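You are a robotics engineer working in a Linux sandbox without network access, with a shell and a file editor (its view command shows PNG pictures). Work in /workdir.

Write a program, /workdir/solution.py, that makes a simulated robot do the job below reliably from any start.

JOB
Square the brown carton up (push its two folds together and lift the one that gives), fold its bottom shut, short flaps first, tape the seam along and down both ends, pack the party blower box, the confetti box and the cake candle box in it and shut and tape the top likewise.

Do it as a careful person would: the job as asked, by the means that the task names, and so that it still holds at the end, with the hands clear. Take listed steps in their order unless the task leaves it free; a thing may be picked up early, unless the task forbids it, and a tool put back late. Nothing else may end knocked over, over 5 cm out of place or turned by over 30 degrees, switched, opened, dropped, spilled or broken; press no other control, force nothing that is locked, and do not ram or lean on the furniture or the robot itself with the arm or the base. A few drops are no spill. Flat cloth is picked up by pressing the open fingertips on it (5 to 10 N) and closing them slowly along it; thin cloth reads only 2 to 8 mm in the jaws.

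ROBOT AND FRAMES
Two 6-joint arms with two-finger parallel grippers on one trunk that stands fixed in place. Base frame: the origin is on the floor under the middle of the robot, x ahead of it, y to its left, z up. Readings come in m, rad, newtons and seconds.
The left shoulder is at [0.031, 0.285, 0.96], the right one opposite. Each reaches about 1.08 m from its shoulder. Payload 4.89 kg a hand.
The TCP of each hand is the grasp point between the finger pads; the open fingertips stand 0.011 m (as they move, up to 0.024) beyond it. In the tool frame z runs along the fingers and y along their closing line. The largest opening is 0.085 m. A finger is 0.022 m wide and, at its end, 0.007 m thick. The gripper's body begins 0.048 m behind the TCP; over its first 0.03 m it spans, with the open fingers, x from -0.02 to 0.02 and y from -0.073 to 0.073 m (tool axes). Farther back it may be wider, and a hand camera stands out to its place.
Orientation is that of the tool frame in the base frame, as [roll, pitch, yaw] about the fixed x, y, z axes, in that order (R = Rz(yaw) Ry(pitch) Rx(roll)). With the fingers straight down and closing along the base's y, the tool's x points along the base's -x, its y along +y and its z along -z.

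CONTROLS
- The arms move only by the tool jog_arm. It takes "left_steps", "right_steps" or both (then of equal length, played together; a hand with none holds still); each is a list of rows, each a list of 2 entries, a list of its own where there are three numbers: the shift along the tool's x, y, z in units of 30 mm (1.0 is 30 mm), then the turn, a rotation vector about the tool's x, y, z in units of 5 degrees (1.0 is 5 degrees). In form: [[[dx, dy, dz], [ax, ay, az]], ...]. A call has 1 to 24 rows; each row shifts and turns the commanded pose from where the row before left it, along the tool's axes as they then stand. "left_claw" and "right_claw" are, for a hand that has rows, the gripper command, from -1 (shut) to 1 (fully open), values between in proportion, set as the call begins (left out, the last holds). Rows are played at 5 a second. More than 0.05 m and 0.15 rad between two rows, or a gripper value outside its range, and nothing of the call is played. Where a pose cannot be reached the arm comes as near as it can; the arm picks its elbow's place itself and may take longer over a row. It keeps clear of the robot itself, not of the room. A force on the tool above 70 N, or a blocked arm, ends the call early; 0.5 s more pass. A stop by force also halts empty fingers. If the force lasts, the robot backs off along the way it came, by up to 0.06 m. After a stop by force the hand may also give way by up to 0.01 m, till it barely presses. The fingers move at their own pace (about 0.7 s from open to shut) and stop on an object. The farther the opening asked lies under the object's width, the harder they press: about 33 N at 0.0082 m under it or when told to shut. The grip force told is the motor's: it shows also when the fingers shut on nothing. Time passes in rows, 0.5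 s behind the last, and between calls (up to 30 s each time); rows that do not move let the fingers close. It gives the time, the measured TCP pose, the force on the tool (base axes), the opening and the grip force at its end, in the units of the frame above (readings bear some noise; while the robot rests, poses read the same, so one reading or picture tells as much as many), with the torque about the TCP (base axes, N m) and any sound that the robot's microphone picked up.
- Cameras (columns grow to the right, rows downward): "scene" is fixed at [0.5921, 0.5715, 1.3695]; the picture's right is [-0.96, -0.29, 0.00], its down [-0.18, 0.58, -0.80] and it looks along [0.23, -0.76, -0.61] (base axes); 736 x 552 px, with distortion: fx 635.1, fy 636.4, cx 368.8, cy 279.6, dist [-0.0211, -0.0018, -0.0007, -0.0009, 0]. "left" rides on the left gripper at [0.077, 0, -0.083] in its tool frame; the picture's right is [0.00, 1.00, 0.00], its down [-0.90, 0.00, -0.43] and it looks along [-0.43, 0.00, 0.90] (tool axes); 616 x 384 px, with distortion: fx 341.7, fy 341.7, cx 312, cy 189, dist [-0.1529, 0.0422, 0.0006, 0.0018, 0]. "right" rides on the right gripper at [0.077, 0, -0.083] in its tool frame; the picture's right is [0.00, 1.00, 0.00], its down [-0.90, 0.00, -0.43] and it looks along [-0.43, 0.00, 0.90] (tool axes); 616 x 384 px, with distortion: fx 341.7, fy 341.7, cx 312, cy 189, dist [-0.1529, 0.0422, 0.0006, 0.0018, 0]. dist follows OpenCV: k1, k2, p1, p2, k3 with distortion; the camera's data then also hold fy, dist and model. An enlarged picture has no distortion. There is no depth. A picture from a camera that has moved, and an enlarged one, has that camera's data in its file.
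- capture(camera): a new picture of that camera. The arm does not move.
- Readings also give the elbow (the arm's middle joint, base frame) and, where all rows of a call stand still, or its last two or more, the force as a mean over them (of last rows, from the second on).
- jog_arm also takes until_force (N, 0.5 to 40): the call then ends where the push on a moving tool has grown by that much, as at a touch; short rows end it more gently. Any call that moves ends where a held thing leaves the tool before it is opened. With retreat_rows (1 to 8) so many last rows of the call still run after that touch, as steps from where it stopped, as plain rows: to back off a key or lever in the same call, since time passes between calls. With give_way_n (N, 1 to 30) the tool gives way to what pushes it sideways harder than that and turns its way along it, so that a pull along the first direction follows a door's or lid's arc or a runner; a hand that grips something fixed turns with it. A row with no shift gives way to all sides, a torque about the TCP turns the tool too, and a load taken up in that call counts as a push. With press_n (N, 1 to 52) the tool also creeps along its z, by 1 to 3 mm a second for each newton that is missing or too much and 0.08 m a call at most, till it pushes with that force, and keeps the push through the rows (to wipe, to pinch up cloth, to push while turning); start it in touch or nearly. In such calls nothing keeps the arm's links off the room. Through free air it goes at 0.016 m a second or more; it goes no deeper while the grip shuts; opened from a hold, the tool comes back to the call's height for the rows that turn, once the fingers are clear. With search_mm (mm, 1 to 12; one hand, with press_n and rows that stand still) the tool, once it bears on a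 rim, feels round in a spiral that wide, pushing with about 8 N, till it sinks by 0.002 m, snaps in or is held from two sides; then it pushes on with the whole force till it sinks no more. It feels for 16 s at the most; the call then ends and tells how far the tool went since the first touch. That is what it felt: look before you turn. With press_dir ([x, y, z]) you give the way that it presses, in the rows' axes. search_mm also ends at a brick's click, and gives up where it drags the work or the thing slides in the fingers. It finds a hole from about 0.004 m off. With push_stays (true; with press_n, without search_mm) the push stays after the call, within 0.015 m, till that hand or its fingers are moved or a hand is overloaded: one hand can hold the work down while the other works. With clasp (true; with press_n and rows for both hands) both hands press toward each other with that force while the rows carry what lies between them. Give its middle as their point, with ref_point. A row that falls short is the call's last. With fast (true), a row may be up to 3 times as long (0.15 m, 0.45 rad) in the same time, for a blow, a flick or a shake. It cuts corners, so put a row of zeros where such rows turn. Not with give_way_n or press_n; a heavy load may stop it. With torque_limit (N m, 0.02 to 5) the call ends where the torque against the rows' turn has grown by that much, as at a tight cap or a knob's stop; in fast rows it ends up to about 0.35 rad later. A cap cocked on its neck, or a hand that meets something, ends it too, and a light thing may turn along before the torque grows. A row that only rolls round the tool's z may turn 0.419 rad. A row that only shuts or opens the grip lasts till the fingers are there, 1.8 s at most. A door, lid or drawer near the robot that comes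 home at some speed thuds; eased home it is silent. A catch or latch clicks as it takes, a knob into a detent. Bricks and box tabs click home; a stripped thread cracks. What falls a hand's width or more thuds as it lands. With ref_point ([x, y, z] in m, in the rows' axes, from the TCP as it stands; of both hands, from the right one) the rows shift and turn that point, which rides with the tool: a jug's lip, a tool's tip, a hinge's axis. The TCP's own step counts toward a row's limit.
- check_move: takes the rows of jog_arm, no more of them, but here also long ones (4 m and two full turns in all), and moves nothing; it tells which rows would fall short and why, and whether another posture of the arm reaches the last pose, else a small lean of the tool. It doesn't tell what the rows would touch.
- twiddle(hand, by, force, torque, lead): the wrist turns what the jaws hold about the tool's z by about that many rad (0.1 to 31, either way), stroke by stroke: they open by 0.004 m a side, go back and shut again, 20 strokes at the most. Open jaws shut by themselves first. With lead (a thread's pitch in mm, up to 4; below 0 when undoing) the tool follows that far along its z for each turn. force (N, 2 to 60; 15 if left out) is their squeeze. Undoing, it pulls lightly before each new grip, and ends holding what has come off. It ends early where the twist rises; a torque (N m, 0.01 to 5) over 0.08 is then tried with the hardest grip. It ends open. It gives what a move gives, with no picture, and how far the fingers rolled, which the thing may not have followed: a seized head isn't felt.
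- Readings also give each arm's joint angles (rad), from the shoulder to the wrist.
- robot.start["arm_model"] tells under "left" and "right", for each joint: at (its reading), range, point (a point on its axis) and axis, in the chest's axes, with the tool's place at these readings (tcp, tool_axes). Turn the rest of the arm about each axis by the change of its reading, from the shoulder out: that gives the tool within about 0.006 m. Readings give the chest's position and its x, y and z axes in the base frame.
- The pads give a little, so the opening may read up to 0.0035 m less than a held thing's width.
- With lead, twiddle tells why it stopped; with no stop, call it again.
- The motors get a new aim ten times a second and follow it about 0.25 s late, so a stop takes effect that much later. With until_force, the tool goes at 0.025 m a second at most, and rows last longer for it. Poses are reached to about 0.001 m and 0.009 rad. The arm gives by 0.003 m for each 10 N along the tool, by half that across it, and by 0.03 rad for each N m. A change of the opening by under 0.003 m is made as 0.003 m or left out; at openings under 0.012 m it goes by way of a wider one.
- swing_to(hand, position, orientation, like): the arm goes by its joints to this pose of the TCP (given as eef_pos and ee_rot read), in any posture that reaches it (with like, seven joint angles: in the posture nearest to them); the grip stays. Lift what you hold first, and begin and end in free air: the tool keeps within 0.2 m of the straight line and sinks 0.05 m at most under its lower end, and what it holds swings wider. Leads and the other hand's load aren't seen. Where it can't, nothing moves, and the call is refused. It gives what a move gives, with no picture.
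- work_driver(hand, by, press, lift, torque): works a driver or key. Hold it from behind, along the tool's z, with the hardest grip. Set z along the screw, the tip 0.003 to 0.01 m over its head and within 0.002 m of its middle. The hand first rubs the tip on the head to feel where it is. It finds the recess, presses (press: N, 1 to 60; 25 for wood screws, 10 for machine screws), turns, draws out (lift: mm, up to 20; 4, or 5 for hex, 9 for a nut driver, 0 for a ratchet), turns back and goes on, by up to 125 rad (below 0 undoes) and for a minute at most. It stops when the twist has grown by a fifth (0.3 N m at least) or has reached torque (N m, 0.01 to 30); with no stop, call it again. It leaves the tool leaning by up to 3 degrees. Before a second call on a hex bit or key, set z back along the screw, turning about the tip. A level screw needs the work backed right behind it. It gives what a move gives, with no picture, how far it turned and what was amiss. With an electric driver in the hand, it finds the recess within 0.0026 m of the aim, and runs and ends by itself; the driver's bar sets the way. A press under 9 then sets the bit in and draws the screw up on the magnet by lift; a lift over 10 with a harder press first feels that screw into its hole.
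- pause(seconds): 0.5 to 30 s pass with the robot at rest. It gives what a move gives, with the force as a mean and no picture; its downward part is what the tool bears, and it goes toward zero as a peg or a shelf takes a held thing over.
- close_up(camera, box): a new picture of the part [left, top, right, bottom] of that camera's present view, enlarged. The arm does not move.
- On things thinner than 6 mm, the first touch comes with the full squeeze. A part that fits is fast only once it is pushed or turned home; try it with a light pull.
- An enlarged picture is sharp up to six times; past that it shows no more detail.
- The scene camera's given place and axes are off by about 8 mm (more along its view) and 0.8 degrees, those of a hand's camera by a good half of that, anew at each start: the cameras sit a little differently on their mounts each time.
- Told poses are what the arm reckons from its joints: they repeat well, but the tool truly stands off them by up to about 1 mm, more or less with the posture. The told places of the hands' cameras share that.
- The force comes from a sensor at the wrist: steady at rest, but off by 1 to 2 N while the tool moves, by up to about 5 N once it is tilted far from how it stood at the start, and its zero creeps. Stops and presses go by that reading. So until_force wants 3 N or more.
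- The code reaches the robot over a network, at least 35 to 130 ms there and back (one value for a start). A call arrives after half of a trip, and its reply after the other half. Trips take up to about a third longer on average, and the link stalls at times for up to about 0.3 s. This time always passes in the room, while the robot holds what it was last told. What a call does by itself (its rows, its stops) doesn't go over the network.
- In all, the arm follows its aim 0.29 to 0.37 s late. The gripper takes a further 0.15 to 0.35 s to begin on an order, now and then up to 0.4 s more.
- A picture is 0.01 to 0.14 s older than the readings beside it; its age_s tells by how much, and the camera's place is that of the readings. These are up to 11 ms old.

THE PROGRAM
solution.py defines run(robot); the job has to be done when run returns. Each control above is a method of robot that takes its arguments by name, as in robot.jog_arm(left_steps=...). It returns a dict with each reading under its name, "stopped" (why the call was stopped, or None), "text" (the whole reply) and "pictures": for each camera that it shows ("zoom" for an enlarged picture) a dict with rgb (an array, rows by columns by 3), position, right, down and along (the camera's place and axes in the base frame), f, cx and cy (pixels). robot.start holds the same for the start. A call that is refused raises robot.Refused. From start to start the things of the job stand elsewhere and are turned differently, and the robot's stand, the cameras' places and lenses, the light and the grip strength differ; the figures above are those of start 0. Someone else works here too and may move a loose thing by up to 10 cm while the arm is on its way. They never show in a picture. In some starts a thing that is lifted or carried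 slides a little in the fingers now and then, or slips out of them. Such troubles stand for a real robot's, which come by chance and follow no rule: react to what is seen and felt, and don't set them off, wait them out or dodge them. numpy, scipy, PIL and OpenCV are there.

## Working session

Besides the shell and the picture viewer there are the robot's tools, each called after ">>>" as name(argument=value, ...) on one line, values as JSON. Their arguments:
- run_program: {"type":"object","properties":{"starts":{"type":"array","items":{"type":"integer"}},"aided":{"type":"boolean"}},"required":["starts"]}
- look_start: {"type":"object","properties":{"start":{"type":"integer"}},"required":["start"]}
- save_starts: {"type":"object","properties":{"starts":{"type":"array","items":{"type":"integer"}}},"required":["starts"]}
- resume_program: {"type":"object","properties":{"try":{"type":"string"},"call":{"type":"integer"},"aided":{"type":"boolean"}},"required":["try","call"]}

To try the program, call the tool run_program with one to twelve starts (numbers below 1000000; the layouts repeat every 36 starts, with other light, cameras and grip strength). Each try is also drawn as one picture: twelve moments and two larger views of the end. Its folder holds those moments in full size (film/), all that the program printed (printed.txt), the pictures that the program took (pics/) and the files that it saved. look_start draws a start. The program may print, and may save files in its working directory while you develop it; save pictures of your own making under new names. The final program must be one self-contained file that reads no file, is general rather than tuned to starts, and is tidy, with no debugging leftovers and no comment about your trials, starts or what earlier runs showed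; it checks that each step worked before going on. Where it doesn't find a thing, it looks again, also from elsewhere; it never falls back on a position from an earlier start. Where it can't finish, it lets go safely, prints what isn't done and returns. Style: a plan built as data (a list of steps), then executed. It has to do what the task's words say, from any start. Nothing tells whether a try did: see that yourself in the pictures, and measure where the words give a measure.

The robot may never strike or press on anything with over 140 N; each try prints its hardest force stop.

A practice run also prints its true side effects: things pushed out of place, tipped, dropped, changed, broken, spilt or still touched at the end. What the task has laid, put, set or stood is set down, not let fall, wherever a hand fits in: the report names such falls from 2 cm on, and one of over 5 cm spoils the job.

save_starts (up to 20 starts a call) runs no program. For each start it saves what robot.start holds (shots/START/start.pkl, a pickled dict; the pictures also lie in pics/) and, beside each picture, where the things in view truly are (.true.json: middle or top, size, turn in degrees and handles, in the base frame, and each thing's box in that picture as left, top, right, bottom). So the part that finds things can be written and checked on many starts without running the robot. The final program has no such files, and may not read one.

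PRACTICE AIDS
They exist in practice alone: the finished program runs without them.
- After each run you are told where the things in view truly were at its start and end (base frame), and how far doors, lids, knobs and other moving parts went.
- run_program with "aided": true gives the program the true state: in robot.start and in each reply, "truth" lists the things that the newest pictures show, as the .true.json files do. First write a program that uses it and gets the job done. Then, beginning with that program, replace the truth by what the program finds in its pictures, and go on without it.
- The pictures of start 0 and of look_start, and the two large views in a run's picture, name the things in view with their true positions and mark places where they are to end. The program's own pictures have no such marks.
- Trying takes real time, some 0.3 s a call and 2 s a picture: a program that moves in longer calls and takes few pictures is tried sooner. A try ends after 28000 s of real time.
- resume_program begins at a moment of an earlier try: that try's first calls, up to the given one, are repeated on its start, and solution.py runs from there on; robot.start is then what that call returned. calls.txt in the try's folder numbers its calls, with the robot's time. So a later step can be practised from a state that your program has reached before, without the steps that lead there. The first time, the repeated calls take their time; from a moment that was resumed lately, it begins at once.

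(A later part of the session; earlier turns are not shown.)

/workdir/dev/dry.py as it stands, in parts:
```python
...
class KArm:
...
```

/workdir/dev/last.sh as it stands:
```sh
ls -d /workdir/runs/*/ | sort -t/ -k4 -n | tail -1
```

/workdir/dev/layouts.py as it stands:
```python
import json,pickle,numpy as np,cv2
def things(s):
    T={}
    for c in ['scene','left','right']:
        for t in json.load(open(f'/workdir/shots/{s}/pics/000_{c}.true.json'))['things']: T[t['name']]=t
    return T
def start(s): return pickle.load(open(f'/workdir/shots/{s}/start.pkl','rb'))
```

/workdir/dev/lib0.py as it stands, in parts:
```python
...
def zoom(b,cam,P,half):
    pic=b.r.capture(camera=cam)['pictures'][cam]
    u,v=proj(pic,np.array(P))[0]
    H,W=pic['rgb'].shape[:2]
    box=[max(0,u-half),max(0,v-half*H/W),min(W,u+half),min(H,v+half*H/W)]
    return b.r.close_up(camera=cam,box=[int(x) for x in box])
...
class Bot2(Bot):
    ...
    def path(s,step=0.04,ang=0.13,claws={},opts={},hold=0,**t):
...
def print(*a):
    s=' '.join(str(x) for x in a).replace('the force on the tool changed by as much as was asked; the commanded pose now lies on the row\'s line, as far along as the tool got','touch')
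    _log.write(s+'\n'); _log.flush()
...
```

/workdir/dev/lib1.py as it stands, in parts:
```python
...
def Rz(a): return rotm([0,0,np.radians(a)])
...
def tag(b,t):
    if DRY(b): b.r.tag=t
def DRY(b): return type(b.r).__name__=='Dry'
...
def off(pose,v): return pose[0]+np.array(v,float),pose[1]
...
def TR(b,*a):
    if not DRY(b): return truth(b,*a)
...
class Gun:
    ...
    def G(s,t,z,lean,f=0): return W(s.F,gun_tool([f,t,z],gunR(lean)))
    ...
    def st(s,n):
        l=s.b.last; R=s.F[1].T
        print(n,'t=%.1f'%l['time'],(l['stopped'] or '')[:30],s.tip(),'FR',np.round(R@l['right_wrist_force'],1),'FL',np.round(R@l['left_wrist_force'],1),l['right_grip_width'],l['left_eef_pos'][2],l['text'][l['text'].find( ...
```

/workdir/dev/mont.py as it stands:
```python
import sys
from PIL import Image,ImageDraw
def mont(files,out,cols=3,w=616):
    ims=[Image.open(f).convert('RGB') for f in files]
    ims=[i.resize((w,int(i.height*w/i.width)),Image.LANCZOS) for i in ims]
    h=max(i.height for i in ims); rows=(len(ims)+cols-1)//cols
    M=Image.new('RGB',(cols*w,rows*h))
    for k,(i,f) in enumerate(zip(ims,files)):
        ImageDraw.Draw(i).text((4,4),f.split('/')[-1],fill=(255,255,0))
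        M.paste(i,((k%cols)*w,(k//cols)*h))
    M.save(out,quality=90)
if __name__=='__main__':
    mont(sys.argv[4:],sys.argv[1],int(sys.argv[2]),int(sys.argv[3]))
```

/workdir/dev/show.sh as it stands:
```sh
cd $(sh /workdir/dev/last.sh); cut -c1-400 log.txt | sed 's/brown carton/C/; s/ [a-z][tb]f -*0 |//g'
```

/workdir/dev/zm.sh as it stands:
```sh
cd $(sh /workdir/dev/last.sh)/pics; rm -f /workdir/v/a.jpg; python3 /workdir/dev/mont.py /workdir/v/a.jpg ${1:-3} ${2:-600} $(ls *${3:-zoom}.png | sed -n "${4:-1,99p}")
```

```bash
sh /workdir/dev/show.sh; sh /workdir/dev/zm.sh 3 500 zoom
```

```text
l t=371.0  [0.0003 0.021  0.1911] FR [ 0.3 -2.1  8.8] FL [ 0.6  3.8 15.3] 0.0227 0.9409 
end t=379.5  [-0.0009  0.1045  0.189 ] FR [-1.  -0.6  3.9] FL [ 0.4  3.9 15.5] 0.0227 0.9409 
edge t=382.4  [-0.001   0.1157  0.188 ] FR [-1.   1.5  2.7] FL [ 0.4  3.3 15.2] 0.0227 0.9409 
edge t=385.1  [-0.0008  0.1191  0.1858] FR [-0.7  4.7  3.6] FL [ 0.3  3.2 15.6] 0.0227 0.9409 
edge t=387.8  [-0.0011  0.1217  0.1808] FR [-1.2  7.6  2.7] FL [-0.3 -0.9 15.4] 0.0227 0.9409 
wall t=389.5  [0.0015 0.122  0.1773] FR [-0.5 15.  13.6] FL [-0.2 -4.3 14.9] 0.0227 0.9406 
wall t=391.3  [-0.      0.121   0.1386] FR [-0.8  0.9 -2.8] FL [-0.1 -5.5 15. ] 0.0225 0.9407 
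wall t=392.8  [-0.0005  0.1203  0.1238] FR [-0.8  0.2 -2.8] FL [-0.1 -5.6 15. ] 0.0225 0.9407 
off t=394.7  [-0.0003  0.1701  0.1238] FR [-0.9  0.8 -3.7] FL [ 0.1 -5.4 15.2] 0.0225 0.9407 
lean 60 t=398.0  [-0.0006  0.1199  0.1245] FR [-0.5  0.5 -3.7] FL [ 0.3 -4.9 15.1] 0.0225 0.9407 
lean 50 t=403.3  [-0.0002  0.1194  0.1256] FR [-0.5  0.1 -2.8] FL [ 0.  -3.8 15.4] 0.0225 0.9407 
lean 43 t=409.4  [0.0002 0.12   0.1244] FR [-0.3  0.3 -3.4] FL [ 0.2 -3.5 15.4] 0.0225 0.9407 
lean 37 t=416.0  [0.     0.1207 0.1252] FR [-0.9  1.3 -3.3] FL [ 0.2 -3.7 15.2] 0.0225 0.9407 
lean 30 t=423.3  [0.0013 0.1251 0.126 ] FR [ 0.2  5.  -0.5] FL [ 0.1 -3.8 14.9] 0.0225 0.9407 
  T: bbf 90 | C [0.722, -0.292, 0.866] yaw -27.0 tilt 90 | bw 92 | fbf 90 | lbf 98 | ltf 1 | lw 88 | rbf 98 | red tape gun [0.52, -0.091, 0.978] yaw -32.0 tilt 90 | rw 88
```

View /workdir/v/a.jpg

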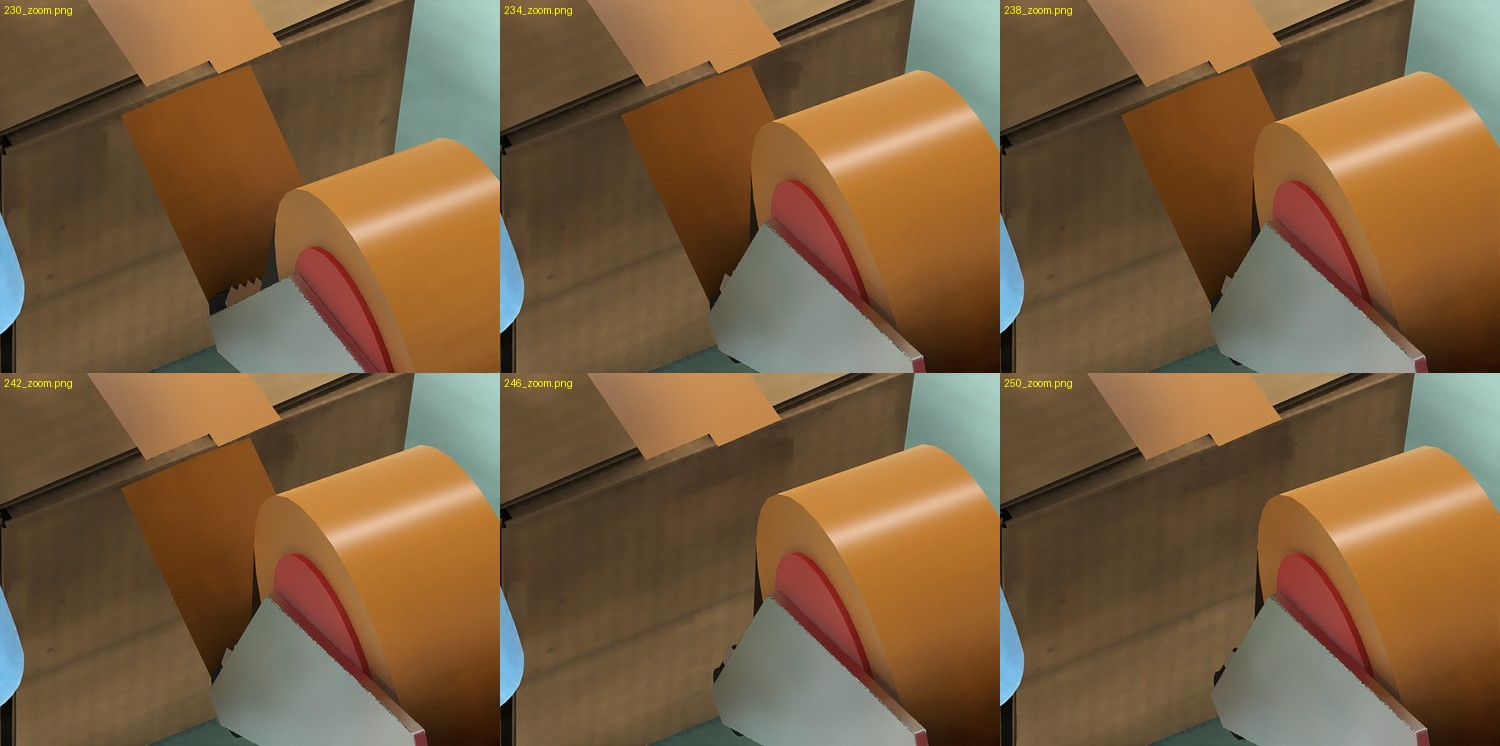

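```bash
cd /workdir/dev; cat > e1.py <<'EOF'
def run(robot):
    b=Bot2(robot)
    F=(np.array([0.753,-0.221,0.74]),Rz(60)); g=Gun(b,F); G=g.G; st=g.st
    def P(*v): return F[0]+F[1]@np.array(v)
    b.path(left=off(b.cmd['left'],[0,0,-0.008]),hold=2); st('l')
    for lean,t in((0,-0.117),(0,-0.114),(0,-0.111),(-17,-0.116),(-17,-0.112)):
        tag(b,str(lean))
        b.path(right=G(-0.14,0.125,lean),hold=1)
        b.path(right=G(t,0.125,lean),step=0.005,hold=3); st('press')
        b.path(right=G(t,0.14,lean),step=0.005,hold=2); st('roll')
        b.path(right=[G(-0.14,0.15,lean),G(-0.14,0.23,5)])
        if not DRY(b): zoom(b,'scene',P(0,-0.12,0.2),60)
    TR(b)
EOF
cat lib0.py lib1.py e1.py > ../solution.py
```

```text
(no output)
```

>>> resume_program(try="027_start9", call=145, aided=true)

```text
start 9: the program ran to its end; ended at 373 s after 32 calls; force stops 0; side effects: party carton back bottom is still touched; party carton front bottom is still touched; parcel gun is still touched; picture: runs/037_start9/film.png
truly, at the start (base frame, m): brown carton middle [0.78, -0.185, 0.742], turned -90.0 degrees; party blower box middle [0.714, 0.096, 0.768], turned -5.0 degrees; brown carton inside top [0.735, -0.185, 0.818], turned -90.0 degrees; confetti box middle [0.719, 0.191, 0.767], turned -1.0 degrees; cake candle box middle [0.709, 0.001, 0.763], turned -5.0 degrees; brown carton back bottom flap middle [0.691, -0.335, 0.751], turned to 0.0 degrees (shut 90.0, open 0.0); brown carton back wall middle [0.78, -0.335, 0.751], turned to 178.0 degrees (shut 90.0, open 0.0); order board middle [0.714, 0.096, 0.745], turned -3.0 degrees; red tape gun middle [0.791, -0.58, 0.769], turned 0.0 degrees; brown carton back top flap middle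 [0.869, -0.335, 0.751], turned to 0.0 degrees (shut 90.0, open 0.0); brown carton front bottom flap middle [0.691, -0.185, 0.742], turned to 0.0 degrees (shut 90.0, open 0.0); brown carton left bottom flap middle [0.695, -0.15, 0.748], turned to 0.0 degrees (shut 90.0, open 0.0); brown carton left wall middle [0.78, -0.15, 0.748], turned to 2.0 degrees (shut 90.0, open 0.0); brown carton front top flap middle [0.869, -0.185, 0.742], turned to 0.0 degrees (shut 90.0, open 0.0); brown carton left top flap middle [0.865, -0.15, 0.748], turned to 0.0 degrees (shut 90.0, open 0.0)
truly, at the end (base frame, m): brown carton middle [0.713, -0.286, 0.866], turned -30.0 degrees; party blower box middle [0.714, 0.096, 0.768], turned -5.0 degrees; brown carton inside top [0.751, -0.219, 0.911], turned -30.0 degrees; confetti box middle [0.719, 0.191, 0.767], turned -1.0 degrees; cake candle box middle [0.709, 0.001, 0.763], turned -5.0 degrees; brown carton left bottom flap middle [0.688, -0.185, 0.908], turned to 98.5 degrees (shut 90.0, open 0.0); brown carton left wall middle [0.656, -0.165, 0.866], turned to 87.5 degrees (shut 90.0, open 0.0); red tape gun middle [0.907, -0.312, 1.115], turned -37.0 degrees; brown carton back bottom flap middle [0.775, -0.189, 0.917], turned to 90.5 degrees (shut 90.0, open 0.0); brown carton front bottom flap middle [0.731, -0.253, 0.917], turned to 90.5 degrees (shut 90.0, open 0.0); brown carton back wall middle [0.794, -0.156, 0.866], turned to 92.5 degrees (shut 90.0, open 0.0); brown carton right bottom flap middle [0.818, -0.256, 0.908], turned to 98.5 degrees (shut 90.0, open 0.0); brown carton left top flap middle [0.657, -0.166, 0.781], turned to 0.9 degrees (shut 90.0, open 0.0); brown carton back top flap middle [0.794, -0.156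, 0.778], turned to -0.2 degrees (shut 90.0, open 0.0); brown carton right wall middle [0.85, -0.276, 0.866], turned to 87.5 degrees (shut 90.0, open 0.0); brown carton right top flap middle [0.85, -0.276, 0.782], turned to 0.8 degrees (shut 90.0, open 0.0)
truly, parts that move: brown carton back bottom flap turns from 90 (shut) to 0 (open) degrees: 0 at the start, 0 to 90.5 on the way, 90.5 at the end; brown carton back wall turns from 90 (shut) to 0 (open) degrees: 178 at the start, 92.5 to 178 on the way, 92.5 at the end; brown carton back top flap turns from 90 (shut) to 0 (open) degrees: 0 at the start, -0.2 to 0.2 on the way, -0.2 at the end; brown carton front bottom flap turns from 90 (shut) to 0 (open) degrees: 0 at the start, 0 to 90.5 on the way, 90.5 at the end; brown carton left bottom flap turns from 90 (shut) to 0 (open) degrees: 0 at the start, 0 to 98.5 on the way, 98.5 at the end; brown carton left wall turns from 90 (shut) to 0 (open) degrees: 2 at the start, 2 to 87.5 on the way, 87.5 at the end; brown carton front top flap turns from 90 (shut) to 0 (open) degrees: 0 at the start, 0 to 0 on the way, 0 at the end; brown carton left top flap turns from 90 (shut) to 0 (open) degrees: 0 at the start, 0 to 0.9 on the way, 0.9 at the end
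```

```bash
sh /workdir/dev/show.sh; sh /workdir/dev/zm.sh 5 360 zoom
```

```text
l t=334.1  [ 0.0005 -0.143   0.1248] FR [ 0.4 -0.6 -3.2] FL [-1.3 -4.7 20.3] 0.0227 0.9404 
press t=337.6  [-0.0009 -0.1236  0.1245] FR [-0.2 -4.4 -3.7] FL [-1.  -2.2 20.4] 0.0227 0.9404 
roll t=339.3  [-0.001  -0.1235  0.1393] FR [ 0.  -4.  -3.6] FL [-1.  -1.7 20.8] 0.0227 0.9404 
press t=345.1  [-0.0011 -0.1235  0.1249] FR [ 0.3 -5.9 -3.1] FL [-1.3 -1.1 19.9] 0.0227 0.9404 
roll t=346.8  [-0.0015 -0.1234  0.1399] FR [ 0.3 -5.5 -3.9] FL [-1.1 -0.3 19.7] 0.0227 0.9404 
press t=352.6  [-0.0009 -0.1235  0.125 ] FR [-0.1 -6.9 -2.8] FL [-1.3 -0.9 19.8] 0.0227 0.9404 
roll t=354.3  [-0.0017 -0.1225  0.1389] FR [-0.3 -5.8 -3.8] FL [-0.8  0.4 19.9] 0.0227 0.9405 
press t=360.0  [-0.0005 -0.1237  0.1244] FR [ 0.6 -5.9 -3. ] FL [-1.5 -1.3 19.8] 0.0227 0.9404 
roll t=361.8  [-0.0012 -0.1234  0.1382] FR [ 0.1 -5.4 -3.8] FL [-1.3 -0.3 19.8] 0.0227 0.9404 
press t=368.8  [ 0.0001 -0.1235  0.1234] FR [ 0.  -7.5 -2.2] FL [-1.7 -0.8 19.5] 0.0227 0.9404 
roll t=370.5  [-0.0012 -0.1224  0.1385] FR [-0.  -6.6 -3.9] FL [-1.7  0.7 19.9] 0.0227 0.9405 
  T: bbf 90 | C [0.713, -0.286, 0.866] yaw -30.0 tilt 90 | bw 92 | fbf 90 | lbf 98 | ltf 1 | lw 88 | rbf 98 | red tape gun [0.907, -0.312, 1.115] yaw -37.0 tilt 89 | rtf 1 | rw 88
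```

View /workdir/v/a.jpg

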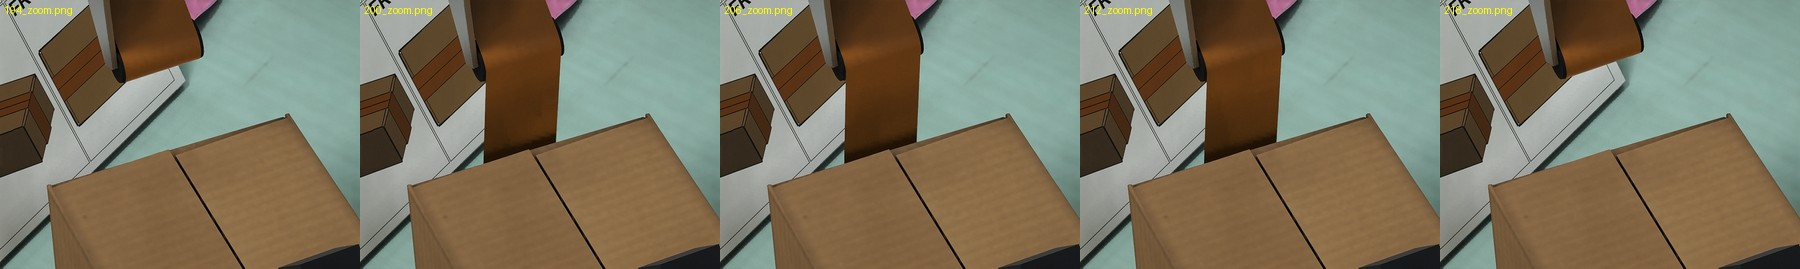

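```bash
cd /workdir/dev; cat > lay3.py <<'EOF'
from layouts import *
import collections
sizes=collections.defaultdict(set)
for s in range(36):
    T=things(s); o=[]
    for n,k in(('brown carton','C'),('red tape gun','G'),('order board','B'),('party blower box','b'),('confetti box','c'),('cake candle box','k'),('carton leaflet','L')):
        if n in T:
            t=T[n]; o.append('%s(%.2f,%.2f,%d)'%(k,*t['centre'][:2],t['yaw'])); sizes[n].add(tuple(t['size']))
        else: o.append(k+'?')
    for n,t in T.items():
        if not any(w in n for w in('carton','gun','board',' box')): o.append('%s(%.2f,%.2f)'%(n.split()[-1][:6],*t['centre'][:2]))
    print(s,' '.join(o))
print(dict(sizes))
EOF
python3 lay3.py
```

```text
0 C(0.79,-0.22,-100) G? B(0.81,0.10,-174) b(0.81,0.10,-176) c(0.82,0.00,-172) k(0.81,0.19,-176) L?
1 C(0.75,-0.07,-108) G(0.78,-0.53,-5) B(0.80,0.23,-21) b(0.80,0.23,-23) c(0.83,0.32,-19) k(0.76,0.15,-23) L?
2 C(0.83,-0.17,-101) G? B(0.82,0.14,-177) b(0.82,0.14,-178) c(0.83,0.04,-174) k(0.81,0.23,-178) L?
3 C(0.72,-0.21,-70) G? B(0.86,0.12,167) b(0.86,0.12,166) c(0.84,0.03,170) k(0.88,0.21,166) L?
4 C(0.72,-0.09,-95) G(0.77,-0.51,14) B(0.80,0.20,-8) b(0.80,0.20,-10) c(0.81,0.29,-6) k(0.78,0.10,-10) L?
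5 C(0.82,-0.09,-97) G? B(0.89,0.20,141) b(0.89,0.20,140) c(0.83,0.13,144) k(0.95,0.28,140) L?
6 C(0.79,-0.17,-90) G? B(0.73,0.14,-153) b(0.73,0.14,-155) c(0.77,0.06,-151) k(0.69,0.23,-155) L?
7 C(0.78,-0.23,-90) G(0.79,-0.63,0) B(0.72,0.07,-156) b(0.72,0.07,-157) c(0.76,-0.02,-154) k(0.68,0.15,-157) L?
8 C? G? B(0.85,0.10,-29) b(0.85,0.10,-31) c(0.90,0.18,-27) k(0.80,0.02,-31) L?
9 C(0.78,-0.18,-90) G(0.79,-0.58,0) B(0.71,0.10,-3) b(0.71,0.10,-5) c(0.72,0.19,-1) k(0.71,0.00,-5) L?
10 C(0.78,-0.15,-88) G? B? b(0.80,0.16,42) c(0.73,0.23,46) k(0.86,0.09,42) L?
11 C(0.74,-0.20,-102) G(0.79,-0.60,-18) B(0.78,0.06,76) b(0.78,0.06,74) c(0.69,0.09,78) k(0.87,0.04,74) L?
12 C(0.83,-0.13,-89) G(0.83,-0.56,-25) B(0.79,0.17,138) b(0.79,0.17,136) c(0.72,0.10,140) k(0.85,0.24,136) L?
13 C(0.82,-0.06,-93) G(0.79,-0.43,0) B(0.75,0.28,155) b(0.75,0.28,153) c(0.71,0.19,157) k(0.79,0.36,153) L?
14 C(0.74,-0.19,-98) G? B(0.75,0.12,-179) b(0.75,0.12,180) c(0.75,0.02,-176) k(0.75,0.21,180) L?
15 C(0.87,-0.14,-115) G? B(0.90,0.19,-95) b(0.90,0.19,-97) c(0.99,0.18,-93) k(0.80,0.20,-97) L?
16 C(0.82,-0.14,-98) G(0.78,-0.53,-4) B(0.73,0.15,-14) b(0.73,0.15,-15) c(0.76,0.25,-11) k(0.71,0.06,-15) L?
17 C(0.82,-0.03,-105) G? B? b(0.80,0.27,-158) c(0.84,0.19,-154) k(0.76,0.36,-158) L?
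18 C(0.79,-0.17,-83) G? B(0.79,0.14,17) b(0.79,0.14,16) c(0.76,0.23,20) k(0.81,0.05,16) L?
19 C(0.77,-0.06,-109) G? B(0.81,0.23,-80) b(0.81,0.23,-81) c(0.90,0.24,-77) k(0.71,0.21,-81) L?
20 C(0.74,-0.21,-103) G(0.82,-0.59,14) B(0.76,0.07,-93) b(0.76,0.07,-95) c(0.85,0.06,-91) k(0.66,0.07,-95) L?
21 C(0.75,-0.23,-107) G? B(0.80,0.13,12) b(0.80,0.13,10) c(0.78,0.23,14) k(0.81,0.04,10) L?
22 C(0.78,-0.20,-79) G? B? b(0.83,0.12,163) c(0.80,0.03,167) k(0.85,0.21,163) L?
23 C(0.84,-0.21,-98) G(0.85,-0.58,4) B? b(0.85,0.10,126) c(0.77,0.04,130) k(0.92,0.16,126) L?
24 C(0.82,-0.20,-115) G? B(0.81,0.14,-55) b(0.81,0.14,-56) c(0.88,0.19,-52) k(0.73,0.08,-56) L?
25 C(0.73,-0.20,-102) G? B(0.76,0.09,179) b(0.76,0.09,178) c(0.76,-0.01,-178) k(0.76,0.18,178) L?
26 C(0.73,-0.12,-75) G? B(0.72,0.20,-30) b(0.72,0.20,-32) c(0.77,0.28,-28) k(0.68,0.12,-32) L?
27 C(0.75,-0.16,-109) G? B? b(0.81,0.18,57) c(0.73,0.23,61) k(0.89,0.13,57) L?
28 C(0.82,-0.18,-82) G(0.79,-0.53,7) B(0.77,0.21,2) b(0.77,0.21,0) c(0.77,0.31,4) k(0.77,0.12,0) L?
29 C(0.88,-0.23,-90) G(0.89,-0.63,0) B(0.88,0.04,-108) b(0.88,0.04,-110) c(0.97,0.01,-106) k(0.79,0.07,-110) L?
30 C(0.88,-0.12,-103) G(0.85,-0.50,16) B(0.81,0.21,-30) b(0.81,0.21,-32) c(0.86,0.29,-28) k(0.76,0.12,-32) L?
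31 C(0.78,-0.18,-90) G? B(0.72,0.09,-175) b(0.72,0.09,-176) c(0.73,-0.01,-172) k(0.71,0.18,-176) L?
32 C(0.76,-0.20,-79) G? B(0.76,0.09,5) b(0.76,0.09,4) c(0.75,0.18,8) k(0.77,-0.01,4) L?
33 C(0.84,-0.02,-83) G(0.84,-0.46,2) B(0.86,0.26,72) b(0.86,0.26,70) c(0.77,0.29,74) k(0.95,0.23,70) L?
34 C(0.80,-0.11,-97) G(0.82,-0.46,-18) B(0.78,0.20,-23) b(0.78,0.20,-25) c(0.82,0.28,-21) k(0.75,0.11,-25) L?
35 C(0.76,-0.24,-86) G(0.81,-0.64,11) B(0.76,0.06,19) b(0.76,0.06,17) c(0.73,0.15,21) k(0.79,-0.04,17) L?
{'brown carton': {(0.22, 0.101, 0.004)}, 'order board': {(0.17, 0.28, 0.011)}, 'party blower box': {(0.12, 0.05, 0.035)}, 'confetti box': {(0.08, 0.052, 0.032)}, 'cake candle box': {(0.09, 0.045, 0.024)}, 'red tape gun': {(0.307, 0.125, 0.058)}}
```

View /workdir/v/starts0.jpg

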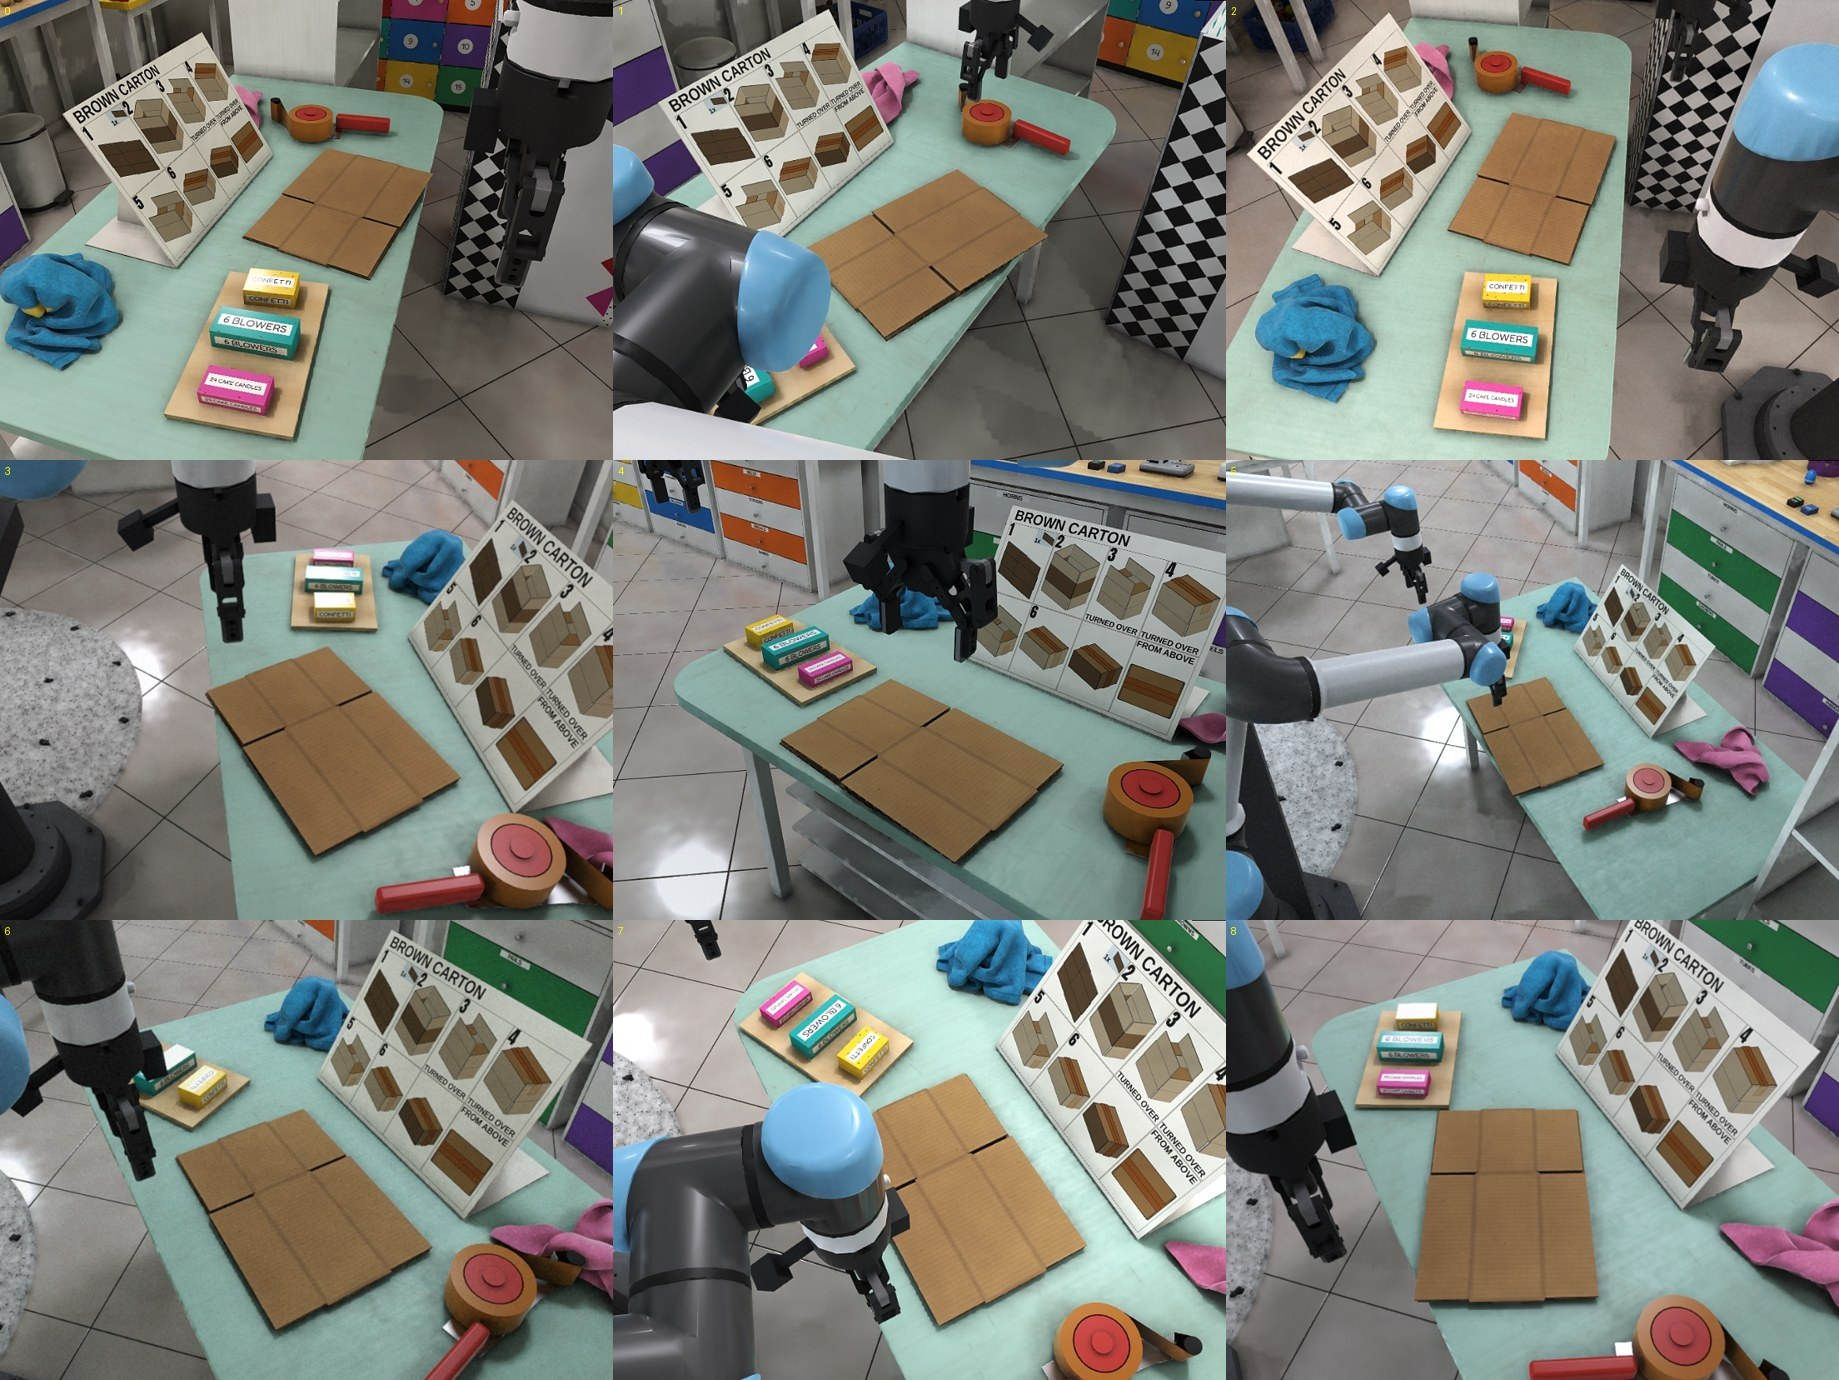

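```bash
cd /workdir/dev; python3 - <<'EOF'
from layouts import *
from dry import *
np.set_printoptions(precision=4,suppress=True,linewidth=200)
for s in(9,0):
  st=start(s)
  for h in('left','right'):
    a=KArm(st,h)
    if s==9: print(h,'at',a.at,'\nrng',a.rng.T,'\npt',a.pt,'\nax',a.ax,'\ntcp',a.tcp,st[h+'_eef_pos'])
    else: print(a.pt[0],st['chest position'],st['chest axes'])
print([ (np.round(start(s)['left_eef_pos'],2).tolist(),np.round(start(s)['right_eef_pos'],2).tolist()) for s in range(0,36,5)])
print(start(9).keys())
EOF
```

```text
left at [0.1019 0.3182 1.4589 1.7774 1.571  0.1021] 
rng [[-2.9671 -1.6581  0.0349 -1.1519 -2.9671 -3.0543]
 [ 2.9671  1.9548  2.8623  4.7648  2.9671  3.0543]] 
pt [[0.0601 0.4199 0.9599]
 [0.0461 0.2826 0.9599]
 [0.1917 0.3994 1.3636]
 [0.5734 0.3603 1.2833]
 [0.5604 0.234  1.2833]
 [0.6599 0.2238 1.1833]] 
ax [[ 0.      0.     -1.    ]
 [ 0.1018  0.9948  0.    ]
 [ 0.1018  0.9948  0.    ]
 [-0.1018 -0.9948  0.    ]
 [ 0.9948 -0.1018  0.0003]
 [-0.0003 -0.0001  1.    ]] 
tcp [0.66   0.2238 1.0413] [0.6599, 0.2239, 1.0413]
right at [-0.2007  0.2508  1.631   1.8808  1.5703 -0.2016] 
rng [[-2.9671 -1.6581  0.0349 -1.1519 -2.9671 -3.0543]
 [ 2.9671  1.9548  2.8623  4.7648  2.9671  3.0543]] 
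pt [[ 0.0601 -0.4201  0.9599]
 [ 0.0876 -0.2849  0.9599]
 [ 0.1648 -0.4343  1.3716]
 [ 0.5306 -0.5086  1.2517]
 [ 0.5559 -0.3842  1.2517]
 [ 0.6538 -0.404   1.1516]] 
ax [[ 0.      0.      1.    ]
 [ 0.1993  0.9799  0.    ]
 [ 0.1993  0.9799  0.    ]
 [-0.1993 -0.9799  0.    ]
 [-0.9799  0.1993  0.001 ]
 [-0.0008  0.0008 -1.    ]] 
tcp [ 0.6537 -0.4039  1.0095] [0.6535, -0.4037, 1.0099]
[0.06   0.4199 0.9599] [-0.0, -0.0001, 0.9599] [[1.0, 0.0, 0.0], [0.0, 1.0, 0.0], [0.0, 0.0, 1.0]]
[ 0.06   -0.4201  0.9599] [-0.0, -0.0001, 0.9599] [[1.0, 0.0, 0.0], [0.0, 1.0, 0.0], [0.0, 0.0, 1.0]]
[([0.53, 0.18, 1.07], [0.52, -0.35, 1.08]), ([0.69, 0.26, 0.98], [0.68, -0.2, 0.99]), ([0.62, 0.28, 1.08], [0.69, -0.27, 1.05]), ([0.56, 0.2, 1.02], [0.63, -0.29, 1.05]), ([0.53, 0.19, 1.06], [0.65, -0.44, 1.07]), ([0.55, 0.11, 1.02], [0.56, -0.28, 1.04]), ([0.57, 0.26, 1.04], [0.67, -0.24, 0.98]), ([0.55, 0.09, 0.98], [0.64, -0.36, 1.05])]
dict_keys(['stopped', 'text', 'time', 'left_eef_pos', 'left_ee_rot', 'left_wrist_force', 'left_torque', 'left_grip_width', 'left_gripper_force', 'left_joint angles', 'left_elbow', 'right_eef_pos', 'right_ee_rot', 'right_wrist_force', 'right_torque', 'right_grip_width', 'right_gripper_force', 'right_joint angles', 'right_elbow', 'chest position', 'chest axes', 'pictures', 'arm_model'])
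```

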